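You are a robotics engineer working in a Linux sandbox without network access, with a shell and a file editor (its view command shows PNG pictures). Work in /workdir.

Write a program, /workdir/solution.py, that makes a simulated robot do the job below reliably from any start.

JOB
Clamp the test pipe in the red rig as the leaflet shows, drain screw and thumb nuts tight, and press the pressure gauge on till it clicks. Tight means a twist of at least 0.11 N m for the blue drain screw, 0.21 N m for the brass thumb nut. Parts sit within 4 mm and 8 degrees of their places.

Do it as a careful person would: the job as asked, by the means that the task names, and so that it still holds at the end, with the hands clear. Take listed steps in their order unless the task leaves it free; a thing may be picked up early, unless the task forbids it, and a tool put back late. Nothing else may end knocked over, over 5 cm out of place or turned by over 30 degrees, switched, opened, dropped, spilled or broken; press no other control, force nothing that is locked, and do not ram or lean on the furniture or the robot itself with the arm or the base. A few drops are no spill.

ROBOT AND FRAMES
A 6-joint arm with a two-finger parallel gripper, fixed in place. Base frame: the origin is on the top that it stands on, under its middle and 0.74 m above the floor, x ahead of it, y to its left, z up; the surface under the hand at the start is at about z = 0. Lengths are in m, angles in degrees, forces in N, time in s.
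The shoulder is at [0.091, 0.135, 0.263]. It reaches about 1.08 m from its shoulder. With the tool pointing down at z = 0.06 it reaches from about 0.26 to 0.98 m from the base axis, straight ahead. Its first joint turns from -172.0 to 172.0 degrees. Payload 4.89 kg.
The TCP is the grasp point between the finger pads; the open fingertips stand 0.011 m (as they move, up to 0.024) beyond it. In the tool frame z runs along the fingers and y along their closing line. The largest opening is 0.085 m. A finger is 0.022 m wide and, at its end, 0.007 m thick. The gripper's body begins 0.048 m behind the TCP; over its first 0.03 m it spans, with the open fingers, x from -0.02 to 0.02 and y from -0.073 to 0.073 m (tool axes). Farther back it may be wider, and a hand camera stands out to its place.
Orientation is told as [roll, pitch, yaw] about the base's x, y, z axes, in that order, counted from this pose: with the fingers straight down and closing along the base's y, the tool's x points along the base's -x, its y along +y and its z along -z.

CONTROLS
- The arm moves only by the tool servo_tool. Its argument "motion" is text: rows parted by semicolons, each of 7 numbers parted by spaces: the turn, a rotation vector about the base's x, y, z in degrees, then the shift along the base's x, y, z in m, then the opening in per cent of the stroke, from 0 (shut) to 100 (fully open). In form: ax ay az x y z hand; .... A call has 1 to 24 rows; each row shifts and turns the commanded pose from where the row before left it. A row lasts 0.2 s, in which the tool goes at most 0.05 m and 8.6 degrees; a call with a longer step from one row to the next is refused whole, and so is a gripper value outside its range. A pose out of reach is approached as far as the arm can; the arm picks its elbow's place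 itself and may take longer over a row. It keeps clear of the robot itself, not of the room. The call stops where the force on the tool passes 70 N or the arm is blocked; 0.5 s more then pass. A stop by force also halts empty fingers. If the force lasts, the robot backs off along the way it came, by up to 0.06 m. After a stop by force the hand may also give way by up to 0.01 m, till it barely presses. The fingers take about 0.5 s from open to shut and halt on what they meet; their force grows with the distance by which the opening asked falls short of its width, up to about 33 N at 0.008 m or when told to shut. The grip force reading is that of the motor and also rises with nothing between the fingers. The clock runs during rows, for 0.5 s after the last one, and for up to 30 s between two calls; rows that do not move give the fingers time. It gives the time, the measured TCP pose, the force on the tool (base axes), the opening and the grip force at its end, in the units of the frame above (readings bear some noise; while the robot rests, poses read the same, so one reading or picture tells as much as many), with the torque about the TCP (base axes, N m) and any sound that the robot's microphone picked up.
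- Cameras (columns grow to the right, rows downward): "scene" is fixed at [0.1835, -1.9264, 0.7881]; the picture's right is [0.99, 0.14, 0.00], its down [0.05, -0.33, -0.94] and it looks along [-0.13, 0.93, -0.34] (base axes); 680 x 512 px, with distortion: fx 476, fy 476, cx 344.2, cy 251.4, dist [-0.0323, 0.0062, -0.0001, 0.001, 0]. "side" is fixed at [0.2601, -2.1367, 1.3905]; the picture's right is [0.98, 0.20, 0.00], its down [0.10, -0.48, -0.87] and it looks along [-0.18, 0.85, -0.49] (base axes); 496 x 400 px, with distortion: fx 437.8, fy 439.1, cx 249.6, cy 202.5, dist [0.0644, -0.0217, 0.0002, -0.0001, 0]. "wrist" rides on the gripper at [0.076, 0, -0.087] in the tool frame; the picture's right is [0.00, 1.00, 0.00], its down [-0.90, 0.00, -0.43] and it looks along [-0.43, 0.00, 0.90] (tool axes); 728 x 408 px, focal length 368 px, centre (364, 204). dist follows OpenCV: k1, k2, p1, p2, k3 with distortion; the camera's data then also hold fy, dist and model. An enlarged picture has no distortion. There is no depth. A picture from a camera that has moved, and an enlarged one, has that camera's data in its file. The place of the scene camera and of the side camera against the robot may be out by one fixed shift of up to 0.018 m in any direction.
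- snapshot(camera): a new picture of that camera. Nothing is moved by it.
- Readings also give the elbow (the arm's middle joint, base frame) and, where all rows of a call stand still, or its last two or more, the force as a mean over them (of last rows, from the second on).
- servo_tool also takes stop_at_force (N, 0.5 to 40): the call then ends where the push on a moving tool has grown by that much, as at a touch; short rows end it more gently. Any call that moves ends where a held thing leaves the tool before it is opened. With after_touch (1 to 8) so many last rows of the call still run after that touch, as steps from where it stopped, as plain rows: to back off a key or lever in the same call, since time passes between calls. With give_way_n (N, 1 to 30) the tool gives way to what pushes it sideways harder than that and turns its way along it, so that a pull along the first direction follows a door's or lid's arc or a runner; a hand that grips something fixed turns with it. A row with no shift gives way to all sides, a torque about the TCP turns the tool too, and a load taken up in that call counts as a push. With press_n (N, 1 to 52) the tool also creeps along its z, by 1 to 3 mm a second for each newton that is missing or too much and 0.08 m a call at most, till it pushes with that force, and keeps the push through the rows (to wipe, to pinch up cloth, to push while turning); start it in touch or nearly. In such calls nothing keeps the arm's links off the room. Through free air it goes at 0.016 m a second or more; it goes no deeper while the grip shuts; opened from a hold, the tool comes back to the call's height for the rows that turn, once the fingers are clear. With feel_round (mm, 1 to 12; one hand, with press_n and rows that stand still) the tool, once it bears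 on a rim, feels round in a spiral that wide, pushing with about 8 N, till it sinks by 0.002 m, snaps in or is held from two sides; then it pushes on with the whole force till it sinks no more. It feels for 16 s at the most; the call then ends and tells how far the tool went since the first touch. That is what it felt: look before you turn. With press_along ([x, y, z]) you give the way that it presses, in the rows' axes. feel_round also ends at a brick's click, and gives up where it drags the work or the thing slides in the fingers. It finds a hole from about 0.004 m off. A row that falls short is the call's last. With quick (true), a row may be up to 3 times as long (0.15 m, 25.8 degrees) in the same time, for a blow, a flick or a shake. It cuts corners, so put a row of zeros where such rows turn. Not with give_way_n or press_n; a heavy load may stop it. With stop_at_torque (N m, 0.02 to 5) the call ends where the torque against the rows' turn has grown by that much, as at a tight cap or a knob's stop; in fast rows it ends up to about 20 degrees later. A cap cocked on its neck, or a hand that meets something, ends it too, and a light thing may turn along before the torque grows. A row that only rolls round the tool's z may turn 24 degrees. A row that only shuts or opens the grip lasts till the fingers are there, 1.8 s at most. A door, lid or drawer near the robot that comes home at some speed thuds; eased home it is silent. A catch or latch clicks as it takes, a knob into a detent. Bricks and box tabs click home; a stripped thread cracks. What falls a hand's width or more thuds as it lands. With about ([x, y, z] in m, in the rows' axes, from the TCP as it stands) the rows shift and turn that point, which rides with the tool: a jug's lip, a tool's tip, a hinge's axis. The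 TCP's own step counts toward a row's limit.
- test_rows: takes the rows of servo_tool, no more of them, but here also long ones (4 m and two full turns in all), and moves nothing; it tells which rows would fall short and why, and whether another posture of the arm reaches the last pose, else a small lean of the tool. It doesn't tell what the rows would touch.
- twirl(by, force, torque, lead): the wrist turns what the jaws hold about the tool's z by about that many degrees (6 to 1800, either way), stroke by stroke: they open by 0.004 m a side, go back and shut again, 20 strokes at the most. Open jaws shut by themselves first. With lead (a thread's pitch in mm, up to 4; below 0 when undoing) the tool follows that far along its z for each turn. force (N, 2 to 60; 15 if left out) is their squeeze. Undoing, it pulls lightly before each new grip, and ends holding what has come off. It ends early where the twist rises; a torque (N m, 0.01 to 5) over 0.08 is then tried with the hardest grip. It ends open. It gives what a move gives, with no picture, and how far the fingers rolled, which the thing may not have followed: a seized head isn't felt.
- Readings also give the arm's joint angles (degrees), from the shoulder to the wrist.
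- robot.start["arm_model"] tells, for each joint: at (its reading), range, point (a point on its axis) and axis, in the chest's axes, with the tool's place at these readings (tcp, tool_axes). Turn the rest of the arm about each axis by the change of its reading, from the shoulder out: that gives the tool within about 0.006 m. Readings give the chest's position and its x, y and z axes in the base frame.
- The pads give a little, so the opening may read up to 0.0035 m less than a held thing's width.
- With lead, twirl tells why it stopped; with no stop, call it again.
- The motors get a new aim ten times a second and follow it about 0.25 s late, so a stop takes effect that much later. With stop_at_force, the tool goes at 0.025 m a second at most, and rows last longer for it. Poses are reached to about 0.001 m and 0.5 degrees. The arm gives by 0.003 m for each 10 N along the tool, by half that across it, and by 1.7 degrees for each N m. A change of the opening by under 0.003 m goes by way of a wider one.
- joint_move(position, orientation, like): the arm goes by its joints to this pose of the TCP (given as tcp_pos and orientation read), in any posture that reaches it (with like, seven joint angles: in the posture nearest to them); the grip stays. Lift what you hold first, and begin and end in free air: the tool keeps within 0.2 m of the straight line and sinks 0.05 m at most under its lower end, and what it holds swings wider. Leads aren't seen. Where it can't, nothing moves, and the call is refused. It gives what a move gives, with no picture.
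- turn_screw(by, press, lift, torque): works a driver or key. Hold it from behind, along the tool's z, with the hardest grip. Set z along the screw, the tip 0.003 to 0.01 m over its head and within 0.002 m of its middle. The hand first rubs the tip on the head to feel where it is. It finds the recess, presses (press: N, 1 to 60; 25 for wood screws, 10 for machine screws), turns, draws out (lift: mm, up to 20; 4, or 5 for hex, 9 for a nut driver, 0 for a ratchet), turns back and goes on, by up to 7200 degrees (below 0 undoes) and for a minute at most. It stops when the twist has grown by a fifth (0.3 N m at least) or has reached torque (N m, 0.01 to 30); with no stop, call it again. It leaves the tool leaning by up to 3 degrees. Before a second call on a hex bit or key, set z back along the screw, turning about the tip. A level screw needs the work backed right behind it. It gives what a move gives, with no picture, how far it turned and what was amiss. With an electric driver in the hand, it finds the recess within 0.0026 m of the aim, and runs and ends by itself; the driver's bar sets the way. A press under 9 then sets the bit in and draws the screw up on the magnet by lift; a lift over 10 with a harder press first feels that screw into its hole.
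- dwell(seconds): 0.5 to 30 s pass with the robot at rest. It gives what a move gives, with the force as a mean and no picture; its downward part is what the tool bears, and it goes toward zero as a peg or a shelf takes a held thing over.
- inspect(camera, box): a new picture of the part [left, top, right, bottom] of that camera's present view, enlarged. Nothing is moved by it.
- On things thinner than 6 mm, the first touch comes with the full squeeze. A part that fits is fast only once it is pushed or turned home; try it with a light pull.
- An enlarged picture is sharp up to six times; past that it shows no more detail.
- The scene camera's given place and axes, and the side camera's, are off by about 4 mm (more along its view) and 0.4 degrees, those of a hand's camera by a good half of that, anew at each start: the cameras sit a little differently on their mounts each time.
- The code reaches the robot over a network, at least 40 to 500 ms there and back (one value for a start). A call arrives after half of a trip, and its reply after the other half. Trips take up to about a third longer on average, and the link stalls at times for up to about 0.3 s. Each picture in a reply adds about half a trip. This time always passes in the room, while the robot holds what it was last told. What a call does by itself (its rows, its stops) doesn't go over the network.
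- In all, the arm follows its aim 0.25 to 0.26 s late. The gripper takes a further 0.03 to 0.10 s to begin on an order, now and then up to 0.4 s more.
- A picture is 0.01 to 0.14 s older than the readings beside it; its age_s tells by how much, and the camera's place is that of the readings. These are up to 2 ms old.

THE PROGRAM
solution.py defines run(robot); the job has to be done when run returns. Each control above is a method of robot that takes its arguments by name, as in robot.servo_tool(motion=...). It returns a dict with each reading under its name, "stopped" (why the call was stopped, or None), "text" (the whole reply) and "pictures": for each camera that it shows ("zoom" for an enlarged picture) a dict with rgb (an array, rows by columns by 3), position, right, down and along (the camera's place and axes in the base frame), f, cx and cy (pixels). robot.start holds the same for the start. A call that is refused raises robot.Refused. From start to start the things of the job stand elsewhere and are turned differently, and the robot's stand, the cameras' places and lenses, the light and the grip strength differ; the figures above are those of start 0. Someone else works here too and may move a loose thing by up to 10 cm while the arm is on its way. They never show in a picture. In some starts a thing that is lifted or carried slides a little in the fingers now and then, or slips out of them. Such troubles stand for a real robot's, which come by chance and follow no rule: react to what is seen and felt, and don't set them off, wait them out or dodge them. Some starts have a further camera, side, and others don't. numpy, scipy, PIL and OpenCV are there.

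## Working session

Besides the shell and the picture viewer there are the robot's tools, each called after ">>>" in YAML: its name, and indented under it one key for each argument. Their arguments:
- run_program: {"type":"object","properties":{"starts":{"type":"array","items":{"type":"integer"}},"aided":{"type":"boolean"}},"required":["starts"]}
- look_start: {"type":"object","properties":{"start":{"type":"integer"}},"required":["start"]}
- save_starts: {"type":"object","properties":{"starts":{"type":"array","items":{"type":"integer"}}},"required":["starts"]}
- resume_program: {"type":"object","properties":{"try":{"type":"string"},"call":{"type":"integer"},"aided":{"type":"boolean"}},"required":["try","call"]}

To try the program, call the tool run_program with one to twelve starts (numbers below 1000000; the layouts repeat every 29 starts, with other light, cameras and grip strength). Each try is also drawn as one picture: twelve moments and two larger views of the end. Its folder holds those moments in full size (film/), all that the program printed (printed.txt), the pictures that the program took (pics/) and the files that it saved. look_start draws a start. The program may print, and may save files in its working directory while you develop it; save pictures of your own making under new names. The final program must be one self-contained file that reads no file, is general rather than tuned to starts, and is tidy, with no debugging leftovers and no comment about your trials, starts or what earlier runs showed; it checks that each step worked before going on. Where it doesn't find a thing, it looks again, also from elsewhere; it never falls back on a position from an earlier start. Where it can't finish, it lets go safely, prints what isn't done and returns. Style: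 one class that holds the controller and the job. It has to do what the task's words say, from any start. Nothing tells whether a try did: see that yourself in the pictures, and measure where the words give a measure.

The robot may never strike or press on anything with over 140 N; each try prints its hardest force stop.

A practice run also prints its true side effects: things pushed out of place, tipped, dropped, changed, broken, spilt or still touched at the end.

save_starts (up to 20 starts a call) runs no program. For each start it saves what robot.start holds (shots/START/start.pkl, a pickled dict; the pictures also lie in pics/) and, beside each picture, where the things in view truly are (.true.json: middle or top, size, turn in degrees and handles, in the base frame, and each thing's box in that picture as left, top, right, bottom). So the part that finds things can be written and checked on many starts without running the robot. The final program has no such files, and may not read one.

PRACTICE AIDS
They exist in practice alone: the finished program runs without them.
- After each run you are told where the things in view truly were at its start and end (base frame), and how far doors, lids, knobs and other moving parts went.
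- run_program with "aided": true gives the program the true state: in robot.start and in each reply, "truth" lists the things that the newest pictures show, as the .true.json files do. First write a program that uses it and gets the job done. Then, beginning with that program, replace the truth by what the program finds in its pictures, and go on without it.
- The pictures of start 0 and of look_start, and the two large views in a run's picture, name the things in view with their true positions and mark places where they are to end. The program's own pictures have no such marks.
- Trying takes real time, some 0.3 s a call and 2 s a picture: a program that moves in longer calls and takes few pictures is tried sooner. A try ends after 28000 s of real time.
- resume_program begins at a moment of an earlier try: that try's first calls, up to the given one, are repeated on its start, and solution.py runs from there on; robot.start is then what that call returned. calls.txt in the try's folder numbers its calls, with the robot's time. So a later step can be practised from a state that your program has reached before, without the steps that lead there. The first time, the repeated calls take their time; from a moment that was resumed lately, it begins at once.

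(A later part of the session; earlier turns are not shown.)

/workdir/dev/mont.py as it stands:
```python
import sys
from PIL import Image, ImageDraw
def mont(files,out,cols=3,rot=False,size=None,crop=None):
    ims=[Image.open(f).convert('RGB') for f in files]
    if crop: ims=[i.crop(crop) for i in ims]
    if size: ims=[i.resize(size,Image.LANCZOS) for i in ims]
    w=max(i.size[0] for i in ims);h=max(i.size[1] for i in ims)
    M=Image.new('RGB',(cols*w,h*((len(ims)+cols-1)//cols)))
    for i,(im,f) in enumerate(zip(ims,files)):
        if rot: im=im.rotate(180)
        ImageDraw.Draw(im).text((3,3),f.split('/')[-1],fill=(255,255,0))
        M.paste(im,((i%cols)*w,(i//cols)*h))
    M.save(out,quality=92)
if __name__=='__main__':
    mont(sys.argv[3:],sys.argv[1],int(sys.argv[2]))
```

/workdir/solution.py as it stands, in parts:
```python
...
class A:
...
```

>>> run_program:
  starts: [5,6,8,11,12,14,15,16,17,18,21,27]
  aided: true

```text
start 5: the program ran to its end; ended at 47 s after 33 calls; force stops 0; side effects: none; picture: runs/017_start5/film.png
truly, at the start (base frame, m): black seal middle [0.392, -0.396, 0.01], turned 49.0 degrees; test pipe middle [0.291, -0.439, 0.04], turned 174.0 degrees; orange plug middle [0.185, -0.579, 0.026], turned -112.0 degrees; clamp bar middle [0.457, -0.712, 0.006], turned 27.0 degrees; black washer middle [0.516, -0.594, 0.004], turned -62.0 degrees; black washer middle [0.471, -0.385, 0.004], turned -89.0 degrees; blue drain screw middle [0.302, -0.352, 0.017], turned 93.0 degrees; brass thumb nut middle [0.567, -0.775, 0.008], turned 177.0 degrees; brass thumb nut middle [0.636, -0.554, 0.008], turned 54.0 degrees; pressure gauge middle [0.711, -0.8, 0.039], turned 27.0 degrees; leaflet middle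 [0.608, -0.332, 0.133], turned -44.0 degrees
truly, at the end (base frame, m): black seal middle [0.392, -0.396, 0.01], turned 49.0 degrees; test pipe middle [0.291, -0.439, 0.04], turned 174.0 degrees; orange plug middle [0.185, -0.579, 0.026], turned -112.0 degrees; clamp bar middle [0.457, -0.712, 0.006], turned 27.0 degrees; black washer middle [0.516, -0.594, 0.004], turned -62.0 degrees; black washer middle [0.471, -0.385, 0.004], turned -89.0 degrees; blue drain screw middle [0.302, -0.352, 0.017], turned 93.0 degrees; brass thumb nut middle [0.567, -0.775, 0.008], turned 177.0 degrees; brass thumb nut middle [0.636, -0.554, 0.008], turned 54.0 degrees; pressure gauge middle [0.711, -0.8, 0.039], turned 27.0 degrees; leaflet middle [0.608, -0.332, 0.133], turned -44.0 degrees

start 6: the program ran to its end; ended at 54 s after 31 calls; force stops 0; side effects: none; picture: runs/017_start6/film.png
truly, at the start (base frame, m): black seal middle [0.471, -0.647, 0.01], turned 4.0 degrees; test pipe middle [0.407, -0.282, 0.04], turned -106.0 degrees; orange plug middle [0.21, -0.4, 0.026], turned 125.0 degrees; clamp bar middle [0.526, -0.431, 0.014], turned 33.0 degrees; black washer middle [0.581, -0.497, 0.004], turned -92.0 degrees; black washer middle [0.286, -0.648, 0.004], turned 128.0 degrees; blue drain screw middle [0.315, -0.165, 0.017], turned 154.0 degrees; brass thumb nut middle [0.543, -0.553, 0.008], turned 109.0 degrees; brass thumb nut middle [0.623, -0.539, 0.008], turned 90.0 degrees; pressure gauge middle [0.596, -0.835, 0.039], turned -45.0 degrees; leaflet middle [0.633, -0.258, 0.133], turned -46.0 degrees
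truly, at the end (base frame, m): black seal middle [0.471, -0.647, 0.01], turned 4.0 degrees; test pipe middle [0.407, -0.282, 0.04], turned -106.0 degrees; orange plug middle [0.21, -0.4, 0.026], turned 125.0 degrees; clamp bar middle [0.526, -0.431, 0.014], turned 33.0 degrees; black washer middle [0.581, -0.497, 0.004], turned -92.0 degrees; black washer middle [0.286, -0.648, 0.004], turned 128.0 degrees; blue drain screw middle [0.315, -0.165, 0.017], turned 154.0 degrees; brass thumb nut middle [0.543, -0.553, 0.008], turned 109.0 degrees; brass thumb nut middle [0.623, -0.539, 0.008], turned 90.0 degrees; pressure gauge middle [0.596, -0.835, 0.039], turned -45.0 degrees

start 8: the program ran to its end; ended at 50 s after 27 calls; force stops 0; side effects: none; picture: runs/017_start8/film.png
truly, at the start (base frame, m): black seal middle [0.34, 0.011, 0.01], turned -50.0 degrees; test pipe middle [0.166, 0.283, 0.04], turned -110.0 degrees; orange plug middle [0.571, 0.317, 0.026], turned 65.0 degrees; clamp bar middle [0.5, 0.509, 0.006], turned -175.0 degrees; black washer middle [0.4, 0.58, 0.004], turned 106.0 degrees; black washer middle [0.255, 0.412, 0.004], turned -33.0 degrees; blue drain screw middle [0.225, 0.241, 0.017], turned 12.0 degrees; brass thumb nut middle [0.676, 0.409, 0.008], turned -55.0 degrees; brass thumb nut middle [0.356, 0.531, 0.008], turned 24.0 degrees; pressure gauge middle [0.739, 0.588, 0.039], turned -14.0 degrees; leaflet middle [0.185, 0.551, 0.133], turned 45.0 degrees
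truly, at the end (base frame, m): black seal middle [0.34, 0.011, 0.01], turned -50.0 degrees; test pipe middle [0.166, 0.283, 0.04], turned -110.0 degrees; orange plug middle [0.571, 0.317, 0.026], turned 65.0 degrees; clamp bar middle [0.5, 0.509, 0.006], turned -175.0 degrees; black washer middle [0.4, 0.58, 0.004], turned 106.0 degrees; black washer middle [0.255, 0.412, 0.004], turned -33.0 degrees; blue drain screw middle [0.225, 0.241, 0.017], turned 12.0 degrees; brass thumb nut middle [0.676, 0.409, 0.008], turned -55.0 degrees; brass thumb nut middle [0.356, 0.531, 0.008], turned 24.0 degrees; pressure gauge middle [0.739, 0.588, 0.039], turned -14.0 degrees; leaflet middle [0.185, 0.551, 0.133], turned 45.0 degrees

start 11: the program ran to its end; ended at 67 s after 33 calls; force stops 0; side effects: none; picture: runs/017_start11/film.png
truly, at the start (base frame, m): black seal middle [0.245, -0.279, 0.01], turned -17.0 degrees; test pipe middle [0.062, -0.309, 0.04], turned 37.0 degrees; orange plug middle [0.39, -0.255, 0.026], turned 156.0 degrees; clamp bar middle [0.562, -0.383, 0.013], turned -30.0 degrees; black washer middle [0.408, -0.578, 0.004], turned 43.0 degrees; black washer middle [0.58, -0.573, 0.004], turned -137.0 degrees; blue drain screw middle [0.312, -0.219, 0.017], turned 95.0 degrees; brass thumb nut middle [0.27, -0.48, 0.008], turned 44.0 degrees; brass thumb nut middle [0.314, -0.655, 0.008], turned -35.0 degrees; pressure gauge middle [0.496, -0.61, 0.039], turned -30.0 degrees; leaflet middle [0.677, -0.233, 0.133], turned -46.0 degrees
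truly, at the end (base frame, m): black seal middle [0.245, -0.279, 0.01], turned -17.0 degrees; test pipe middle [0.062, -0.309, 0.04], turned 37.0 degrees; orange plug middle [0.39, -0.255, 0.026], turned 156.0 degrees; clamp bar middle [0.562, -0.383, 0.013], turned -30.0 degrees; black washer middle [0.408, -0.578, 0.004], turned 43.0 degrees; black washer middle [0.58, -0.573, 0.004], turned -137.0 degrees; blue drain screw middle [0.312, -0.219, 0.017], turned 95.0 degrees; brass thumb nut middle [0.27, -0.48, 0.008], turned 44.0 degrees; brass thumb nut middle [0.314, -0.655, 0.008], turned -35.0 degrees; pressure gauge middle [0.496, -0.61, 0.039], turned -30.0 degrees

start 12: the program ran to its end; ended at 36 s after 27 calls; force stops 0; side effects: none; picture: runs/017_start12/film.png
truly, at the start (base frame, m): black seal middle [0.125, -0.424, 0.01], turned -155.0 degrees; test pipe middle [0.091, -0.288, 0.04], turned 153.0 degrees; orange plug middle [0.241, -0.271, 0.026], turned -8.0 degrees; clamp bar middle [0.41, -0.361, 0.017], turned 173.0 degrees; black washer middle [0.364, -0.687, 0.004], turned 160.0 degrees; black washer middle [0.589, -0.497, 0.004], turned -27.0 degrees; blue drain screw middle [0.291, -0.214, 0.017], turned 158.0 degrees; brass thumb nut middle [0.244, -0.376, 0.008], turned 50.0 degrees; brass thumb nut middle [0.519, -0.527, 0.008], turned 105.0 degrees; pressure gauge middle [0.443, -0.612, 0.039], turned 120.0 degrees; leaflet middle [0.506, -0.208, 0.133], turned -46.0 degrees
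truly, at the end (base frame, m): black seal middle [0.125, -0.424, 0.01], turned -155.0 degrees; test pipe middle [0.091, -0.288, 0.04], turned 153.0 degrees; orange plug middle [0.241, -0.271, 0.026], turned -8.0 degrees; clamp bar middle [0.41, -0.361, 0.017], turned 173.0 degrees; black washer middle [0.364, -0.687, 0.004], turned 160.0 degrees; black washer middle [0.589, -0.497, 0.004], turned -27.0 degrees; blue drain screw middle [0.291, -0.214, 0.017], turned 158.0 degrees; brass thumb nut middle [0.244, -0.376, 0.008], turned 50.0 degrees; brass thumb nut middle [0.519, -0.527, 0.008], turned 105.0 degrees; pressure gauge middle [0.443, -0.612, 0.039], turned 120.0 degrees

start 14: the program ran to its end; ended at 53 s after 31 calls; force stops 0; side effects: none; picture: runs/017_start14/film.png
truly, at the start (base frame, m): black seal middle [0.349, -0.596, 0.01], turned -65.0 degrees; test pipe middle [0.309, -0.236, 0.04], turned 4.0 degrees; orange plug middle [0.198, -0.279, 0.026], turned 104.0 degrees; clamp bar middle [0.487, -0.372, 0.016], turned -61.0 degrees; black washer middle [0.49, -0.438, 0.004], turned -141.0 degrees; black washer middle [0.556, -0.53, 0.004], turned 135.0 degrees; blue drain screw middle [0.329, -0.091, 0.017], turned -52.0 degrees; brass thumb nut middle [0.637, -0.485, 0.008], turned 163.0 degrees; brass thumb nut middle [0.589, -0.346, 0.008], turned 180.0 degrees; pressure gauge middle [0.499, -0.257, 0.039], turned -63.0 degrees
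truly, at the end (base frame, m): black seal middle [0.349, -0.596, 0.01], turned -65.0 degrees; test pipe middle [0.309, -0.236, 0.04], turned 4.0 degrees; orange plug middle [0.198, -0.279, 0.026], turned 104.0 degrees; clamp bar middle [0.487, -0.372, 0.016], turned -61.0 degrees; black washer middle [0.49, -0.438, 0.004], turned -141.0 degrees; black washer middle [0.556, -0.53, 0.004], turned 135.0 degrees; blue drain screw middle [0.329, -0.091, 0.017], turned -52.0 degrees; brass thumb nut middle [0.637, -0.485, 0.008], turned 163.0 degrees; brass thumb nut middle [0.589, -0.346, 0.008], turned 180.0 degrees; pressure gauge middle [0.499, -0.257, 0.039], turned -63.0 degrees; leaflet middle [0.525, -0.079, 0.133], turned -45.0 degrees

start 15: the program ran to its end; ended at 58 s after 33 calls; force stops 0; side effects: none; picture: runs/017_start15/film.png
truly, at the start (base frame, m): black seal middle [0.233, -0.299, 0.01], turned -27.0 degrees; test pipe middle [0.256, -0.092, 0.04], turned -13.0 degrees; orange plug middle [0.393, -0.254, 0.026], turned -118.0 degrees; clamp bar middle [0.53, -0.193, 0.012], turned 123.0 degrees; black washer middle [0.621, -0.643, 0.004], turned 114.0 degrees; black washer middle [0.696, -0.371, 0.004], turned -46.0 degrees; blue drain screw middle [0.318, -0.218, 0.017], turned -67.0 degrees; brass thumb nut middle [0.735, -0.466, 0.008], turned -19.0 degrees; brass thumb nut middle [0.402, -0.558, 0.008], turned 155.0 degrees; pressure gauge middle [0.582, -0.51, 0.039], turned 20.0 degrees; leaflet middle [0.761, -0.188, 0.133], turned -47.0 degrees
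truly, at the end (base frame, m): black seal middle [0.233, -0.299, 0.01], turned -27.0 degrees; test pipe middle [0.256, -0.092, 0.04], turned -13.0 degrees; orange plug middle [0.393, -0.254, 0.026], turned -118.0 degrees; clamp bar middle [0.53, -0.193, 0.012], turned 123.0 degrees; black washer middle [0.621, -0.643, 0.004], turned 114.0 degrees; black washer middle [0.696, -0.371, 0.004], turned -46.0 degrees; blue drain screw middle [0.318, -0.218, 0.017], turned -67.0 degrees; brass thumb nut middle [0.735, -0.466, 0.008], turned -19.0 degrees; brass thumb nut middle [0.402, -0.558, 0.008], turned 155.0 degrees; pressure gauge middle [0.582, -0.51, 0.039], turned 20.0 degrees

start 16: the program ran to its end; ended at 44 s after 31 calls; force stops 0; side effects: none; picture: runs/017_start16/film.png
truly, at the start (base frame, m): black seal middle [0.477, 0.056, 0.01], turned 90.0 degrees; test pipe middle [0.531, -0.12, 0.04], turned -25.0 degrees; orange plug middle [0.528, -0.341, 0.026], turned 144.0 degrees; clamp bar middle [0.898, 0.005, 0.006], turned 165.0 degrees; black washer middle [0.919, -0.137, 0.004], turned 45.0 degrees; black washer middle [0.827, -0.09, 0.004], turned 123.0 degrees; blue drain screw middle [0.404, -0.193, 0.017], turned -69.0 degrees; brass thumb nut middle [1.028, -0.179, 0.008], turned -92.0 degrees; brass thumb nut middle [1.072, -0.081, 0.008], turned -16.0 degrees; pressure gauge middle [0.858, -0.193, 0.039], turned 143.0 degrees
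truly, at the end (base frame, m): black seal middle [0.477, 0.056, 0.01], turned 90.0 degrees; test pipe middle [0.531, -0.12, 0.04], turned -25.0 degrees; orange plug middle [0.528, -0.341, 0.026], turned 144.0 degrees; clamp bar middle [0.898, 0.005, 0.006], turned 165.0 degrees; black washer middle [0.919, -0.137, 0.004], turned 45.0 degrees; black washer middle [0.827, -0.09, 0.004], turned 123.0 degrees; blue drain screw middle [0.404, -0.193, 0.017], turned -69.0 degrees; brass thumb nut middle [1.028, -0.179, 0.008], turned -92.0 degrees; brass thumb nut middle [1.072, -0.081, 0.008], turned -16.0 degrees; pressure gauge middle [0.858, -0.193, 0.039], turned 143.0 degrees

start 17: the program ran to its end; ended at 46 s after 31 calls; force stops 0; side effects: none; picture: runs/017_start17/film.png
truly, at the start (base frame, m): black seal middle [0.497, -0.565, 0.01], turned -17.0 degrees; test pipe middle [0.342, -0.706, 0.04], turned -157.0 degrees; orange plug middle [0.222, -0.645, 0.026], turned -157.0 degrees; clamp bar middle [0.155, -0.375, 0.012], turned 106.0 degrees; black washer middle [0.435, -0.205, 0.004], turned -159.0 degrees; black washer middle [0.302, -0.617, 0.004], turned -63.0 degrees; blue drain screw middle [0.259, -0.822, 0.017], turned -155.0 degrees; brass thumb nut middle [0.185, -0.12, 0.008], turned 31.0 degrees; brass thumb nut middle [0.459, -0.39, 0.008], turned 133.0 degrees; pressure gauge middle [0.275, -0.278, 0.039], turned -85.0 degrees; leaflet middle [-0.002, -0.505, 0.133], turned 92.0 degrees
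truly, at the end (base frame, m): black seal middle [0.497, -0.565, 0.01], turned -17.0 degrees; test pipe middle [0.342, -0.706, 0.04], turned -157.0 degrees; orange plug middle [0.222, -0.645, 0.026], turned -157.0 degrees; clamp bar middle [0.155, -0.375, 0.012], turned 106.0 degrees; black washer middle [0.435, -0.205, 0.004], turned -159.0 degrees; black washer middle [0.302, -0.617, 0.004], turned -63.0 degrees; blue drain screw middle [0.259, -0.822, 0.017], turned -155.0 degrees; brass thumb nut middle [0.185, -0.12, 0.008], turned 31.0 degrees; brass thumb nut middle [0.459, -0.39, 0.008], turned 133.0 degrees; pressure gauge middle [0.275, -0.278, 0.039], turned -85.0 degrees; leaflet middle [-0.002, -0.505, 0.133], turned 92.0 degrees

start 18: the program ran to its end; ended at 63 s after 31 calls; force stops 0; side effects: none; picture: runs/017_start18/film.png
truly, at the start (base frame, m): black seal middle [0.27, -0.344, 0.01], turned 138.0 degrees; test pipe middle [0.359, -0.076, 0.04], turned 132.0 degrees; orange plug middle [0.346, -0.284, 0.026], turned -146.0 degrees; clamp bar middle [0.513, -0.364, 0.018], turned -45.0 degrees; black washer middle [0.535, -0.314, 0.004], turned -20.0 degrees; black washer middle [0.651, -0.576, 0.004], turned -157.0 degrees; blue drain screw middle [0.161, -0.383, 0.017], turned 12.0 degrees; brass thumb nut middle [0.27, -0.472, 0.008], turned -21.0 degrees; brass thumb nut middle [0.566, -0.607, 0.008], turned 105.0 degrees; pressure gauge middle [0.663, -0.48, 0.039], turned 33.0 degrees; leaflet middle [0.64, -0.225, 0.133], turned -46.0 degrees
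truly, at the end (base frame, m): black seal middle [0.27, -0.344, 0.01], turned 138.0 degrees; test pipe middle [0.359, -0.076, 0.04], turned 132.0 degrees; orange plug middle [0.346, -0.284, 0.026], turned -146.0 degrees; clamp bar middle [0.513, -0.364, 0.018], turned -45.0 degrees; black washer middle [0.651, -0.576, 0.004], turned -157.0 degrees; blue drain screw middle [0.161, -0.383, 0.017], turned 12.0 degrees; brass thumb nut middle [0.27, -0.472, 0.008], turned -21.0 degrees; brass thumb nut middle [0.566, -0.607, 0.008], turned 105.0 degrees; pressure gauge middle [0.663, -0.48, 0.039], turned 33.0 degrees

start 21: the program ran to its end; ended at 44 s after 27 calls; force stops 0; side effects: none; picture: runs/017_start21/film.png
truly, at the start (base frame, m): black seal middle [0.223, -0.544, 0.01], turned -65.0 degrees; test pipe middle [0.144, -0.248, 0.04], turned -53.0 degrees; orange plug middle [0.325, -0.296, 0.026], turned -144.0 degrees; clamp bar middle [0.652, -0.614, 0.013], turned -51.0 degrees; blue drain screw middle [0.28, -0.381, 0.017], turned -145.0 degrees; brass thumb nut middle [0.47, -0.629, 0.008], turned 99.0 degrees; brass thumb nut middle [0.552, -0.541, 0.008], turned 106.0 degrees; pressure gauge middle [0.649, -0.503, 0.039], turned 150.0 degrees
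truly, at the end (base frame, m): black seal middle [0.223, -0.544, 0.01], turned -65.0 degrees; test pipe middle [0.144, -0.248, 0.04], turned -53.0 degrees; orange plug middle [0.325, -0.296, 0.026], turned -144.0 degrees; clamp bar middle [0.652, -0.614, 0.013], turned -51.0 degrees; black washer middle [0.369, -0.212, 0.004], turned 165.0 degrees; blue drain screw middle [0.28, -0.381, 0.017], turned -145.0 degrees; brass thumb nut middle [0.47, -0.629, 0.008], turned 99.0 degrees; brass thumb nut middle [0.552, -0.541, 0.008], turned 106.0 degrees; pressure gauge middle [0.649, -0.503, 0.039], turned 150.0 degrees; leaflet middle [0.61, -0.233, 0.133], turned -45.0 degrees

start 27: the program ran to its end; ended at 50 s after 31 calls; force stops 0; side effects: none; picture: runs/017_start27/film.png
truly, at the start (base frame, m): black seal middle [0.535, -0.136, 0.01], turned -133.0 degrees; test pipe middle [0.421, -0.25, 0.04], turned 135.0 degrees; orange plug middle [0.412, -0.397, 0.026], turned 91.0 degrees; clamp bar middle [0.471, -0.605, 0.006], turned 13.0 degrees; black washer middle [0.813, -0.472, 0.004], turned 144.0 degrees; blue drain screw middle [0.552, -0.259, 0.017], turned -9.0 degrees; brass thumb nut middle [0.821, -0.722, 0.008], turned -98.0 degrees; brass thumb nut middle [0.735, -0.401, 0.008], turned -129.0 degrees; pressure gauge middle [0.708, -0.494, 0.039], turned -136.0 degrees
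truly, at the end (base frame, m): black seal middle [0.535, -0.136, 0.01], turned -133.0 degrees; test pipe middle [0.421, -0.25, 0.04], turned 135.0 degrees; orange plug middle [0.412, -0.397, 0.026], turned 91.0 degrees; clamp bar middle [0.471, -0.605, 0.006], turned 13.0 degrees; black washer middle [0.813, -0.472, 0.004], turned 144.0 degrees; black washer middle [0.457, -0.346, 0.004], turned 146.0 degrees; blue drain screw middle [0.552, -0.259, 0.017], turned -9.0 degrees; brass thumb nut middle [0.821, -0.722, 0.008], turned -98.0 degrees; brass thumb nut middle [0.735, -0.401, 0.008], turned -129.0 degrees; pressure gauge middle [0.708, -0.494, 0.039], turned -136.0 degrees
```

```bash
cd /workdir; mkdir -p data; for d in runs/016_* runs/017_*; do s=${d##*start}; cp $d/views.pkl data/v$s.pkl; done; cat > dev/data.py <<'E'
import pickle,cv2,glob,json,numpy as np
from PIL import Image, ImageDraw
LAY=[0,1,2,4,5,6,8,11,12,14,15,16,17,18,21,27]
def load(s):
    D=pickle.load(open(f'/workdir/data/v{s}.pkl','rb'))
    T={}
    for L in D['log']:
        L['pic']['rgb']=cv2.imdecode(L['pic']['rgb'],1)
        for t in L['truth']: T[(t['name'],tuple(t['centre']))]=t
    for t in D['truth']: T[(t['name'],tuple(t['centre']))]=t
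    return D['log'],list(T.values())
def grid(ims,out,cols,scale=1,labels=None):
    w=max(i.shape[1] for i in ims);h=max(i.shape[0] for i in ims)
    M=Image.new('RGB',(cols*w,h*((len(ims)+cols-1)//cols)))
    for i,im in enumerate(ims):
        im=Image.fromarray(np.ascontiguousarray(im).astype('u1'))
        if labels: ImageDraw.Draw(im).text((3,3),str(labels[i]),fill=(255,255,0))
        M.paste(im,((i%cols)*w,(i//cols)*h))
    if scale!=1: M=M.resize((int(M.size[0]*scale),int(M.size[1]*scale)),Image.LANCZOS)
    M.save(out,quality=92)
E
python3 - <<'E'
import sys; sys.path.insert(0,'/workdir/dev')
from data import *
log,T=load(17); grid([L['pic']['rgb'] for L in log[:12]],'/workdir/view/a.jpg',3,0.75,[L['tag'] for L in log])
E
```

```text
(no output)
```

View /workdir/view/a.jpg

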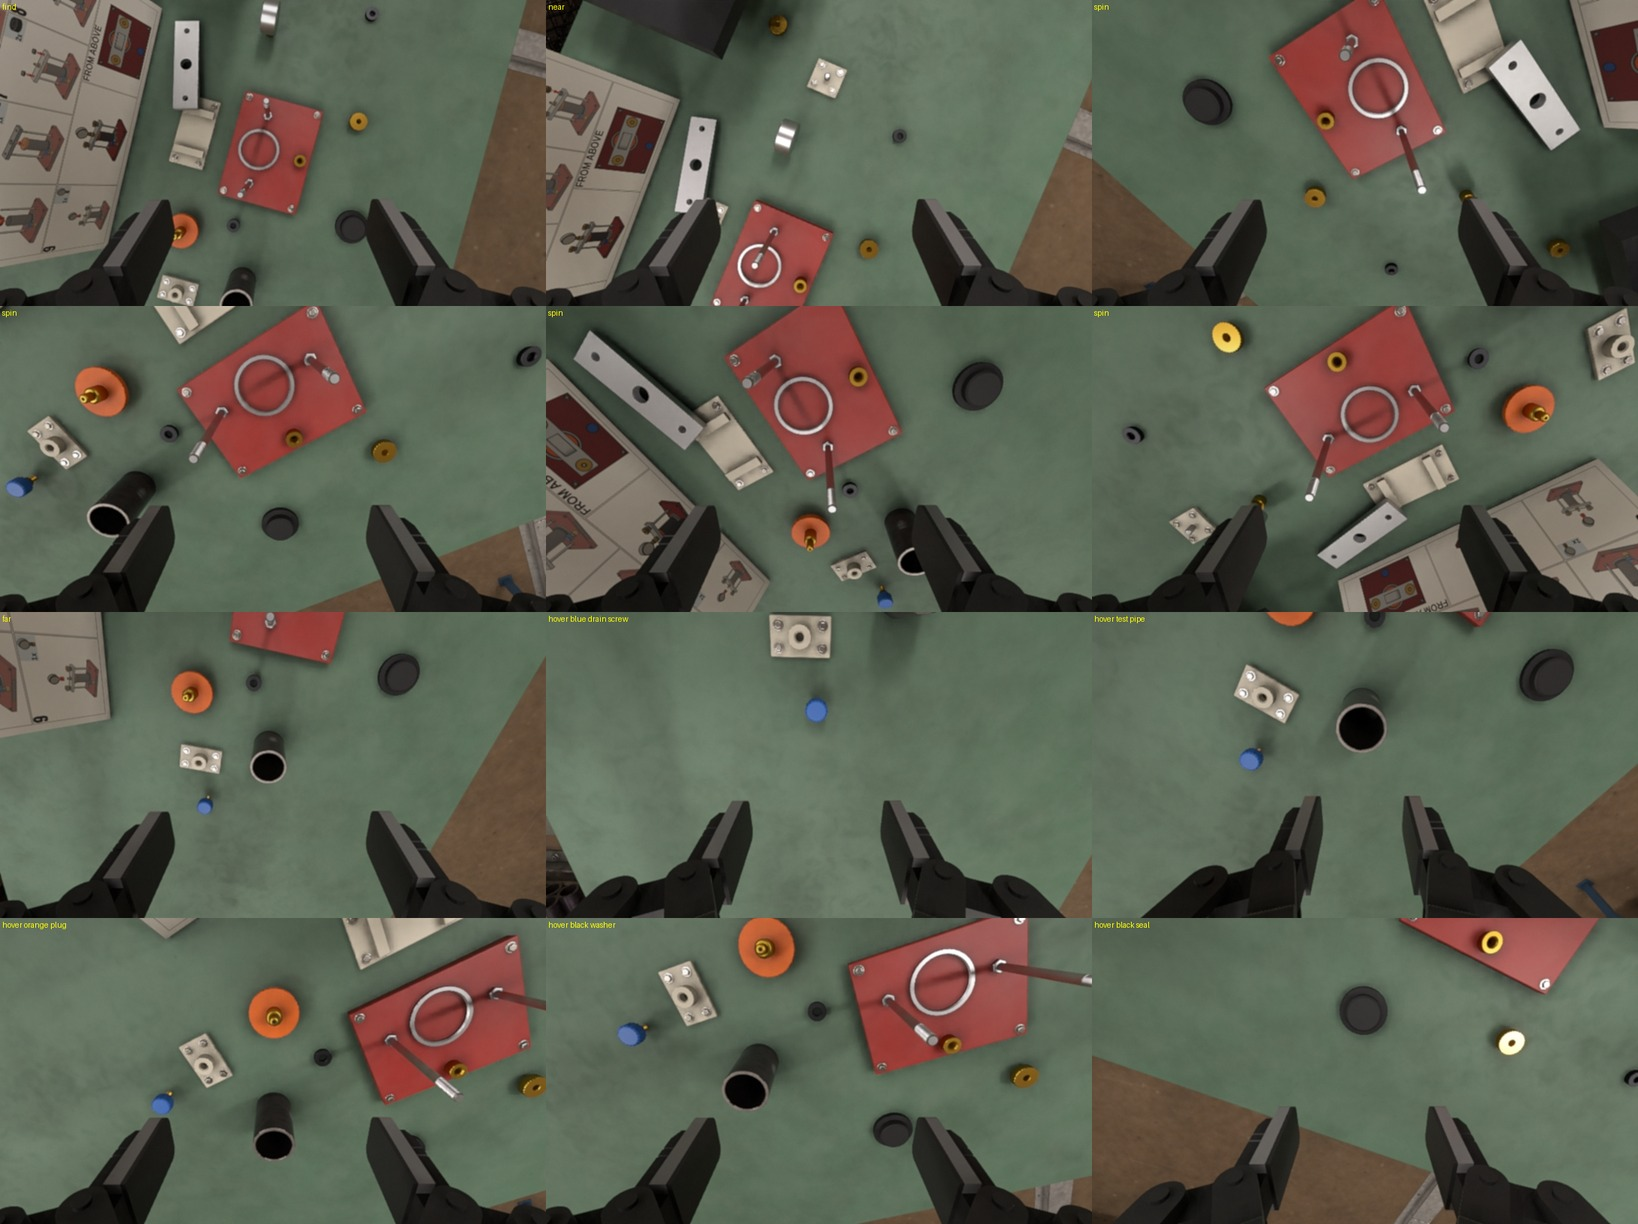

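```bash
cd /workdir; cat > dev/crops.py <<'E'
import sys; sys.path.insert(0,'/workdir/dev')
from data import *
import random
random.seed(1)
def crops(name,half,n):
    out=[]
    for s in LAY:
        log,T=load(s)
        for L in log:
            P=L['pic']; A=np.array([P['right'],P['down'],P['along']])
            for t in T:
                if name in t['name']:
                    Y=A@(np.array(t['centre'])-P['position']); u=P['f']*Y[:2]/Y[2]+[P['cx'],P['cy']]; h=int(P['f']*half/Y[2])
                    if Y[2]>0 and h<u[0]<728-h and h<u[1]<270:
                        c=P['rgb'][int(u[1])-h:int(u[1])+h,int(u[0])-h:int(u[0])+h]
                        out.append(cv2.resize(c,(100,100),interpolation=cv2.INTER_CUBIC))
    random.shuffle(out); return out[:n]
ims=crops('gauge',0.05,64)+crops('washer',0.025,48)+crops('nut',0.03,32)+crops('pipe',0.06,16)+crops('seal',0.045,16)+crops('bar',0.09,32)
grid(ims,'/workdir/view/a.jpg',16)
E
python3 dev/crops.py; python3 dev/mont.py view/b.jpg 4 runs/005_start3/{gauge,nut,screw,plug,seal,washer}_{side,top}.png;  python3 -c "
from PIL import Image
im=Image.open('/workdir/view/b.jpg'); im.resize((im.size[0]*55//100,im.size[1]*55//100)).save('/workdir/view/b.jpg',quality=92)"
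```

```text
(no output)
```

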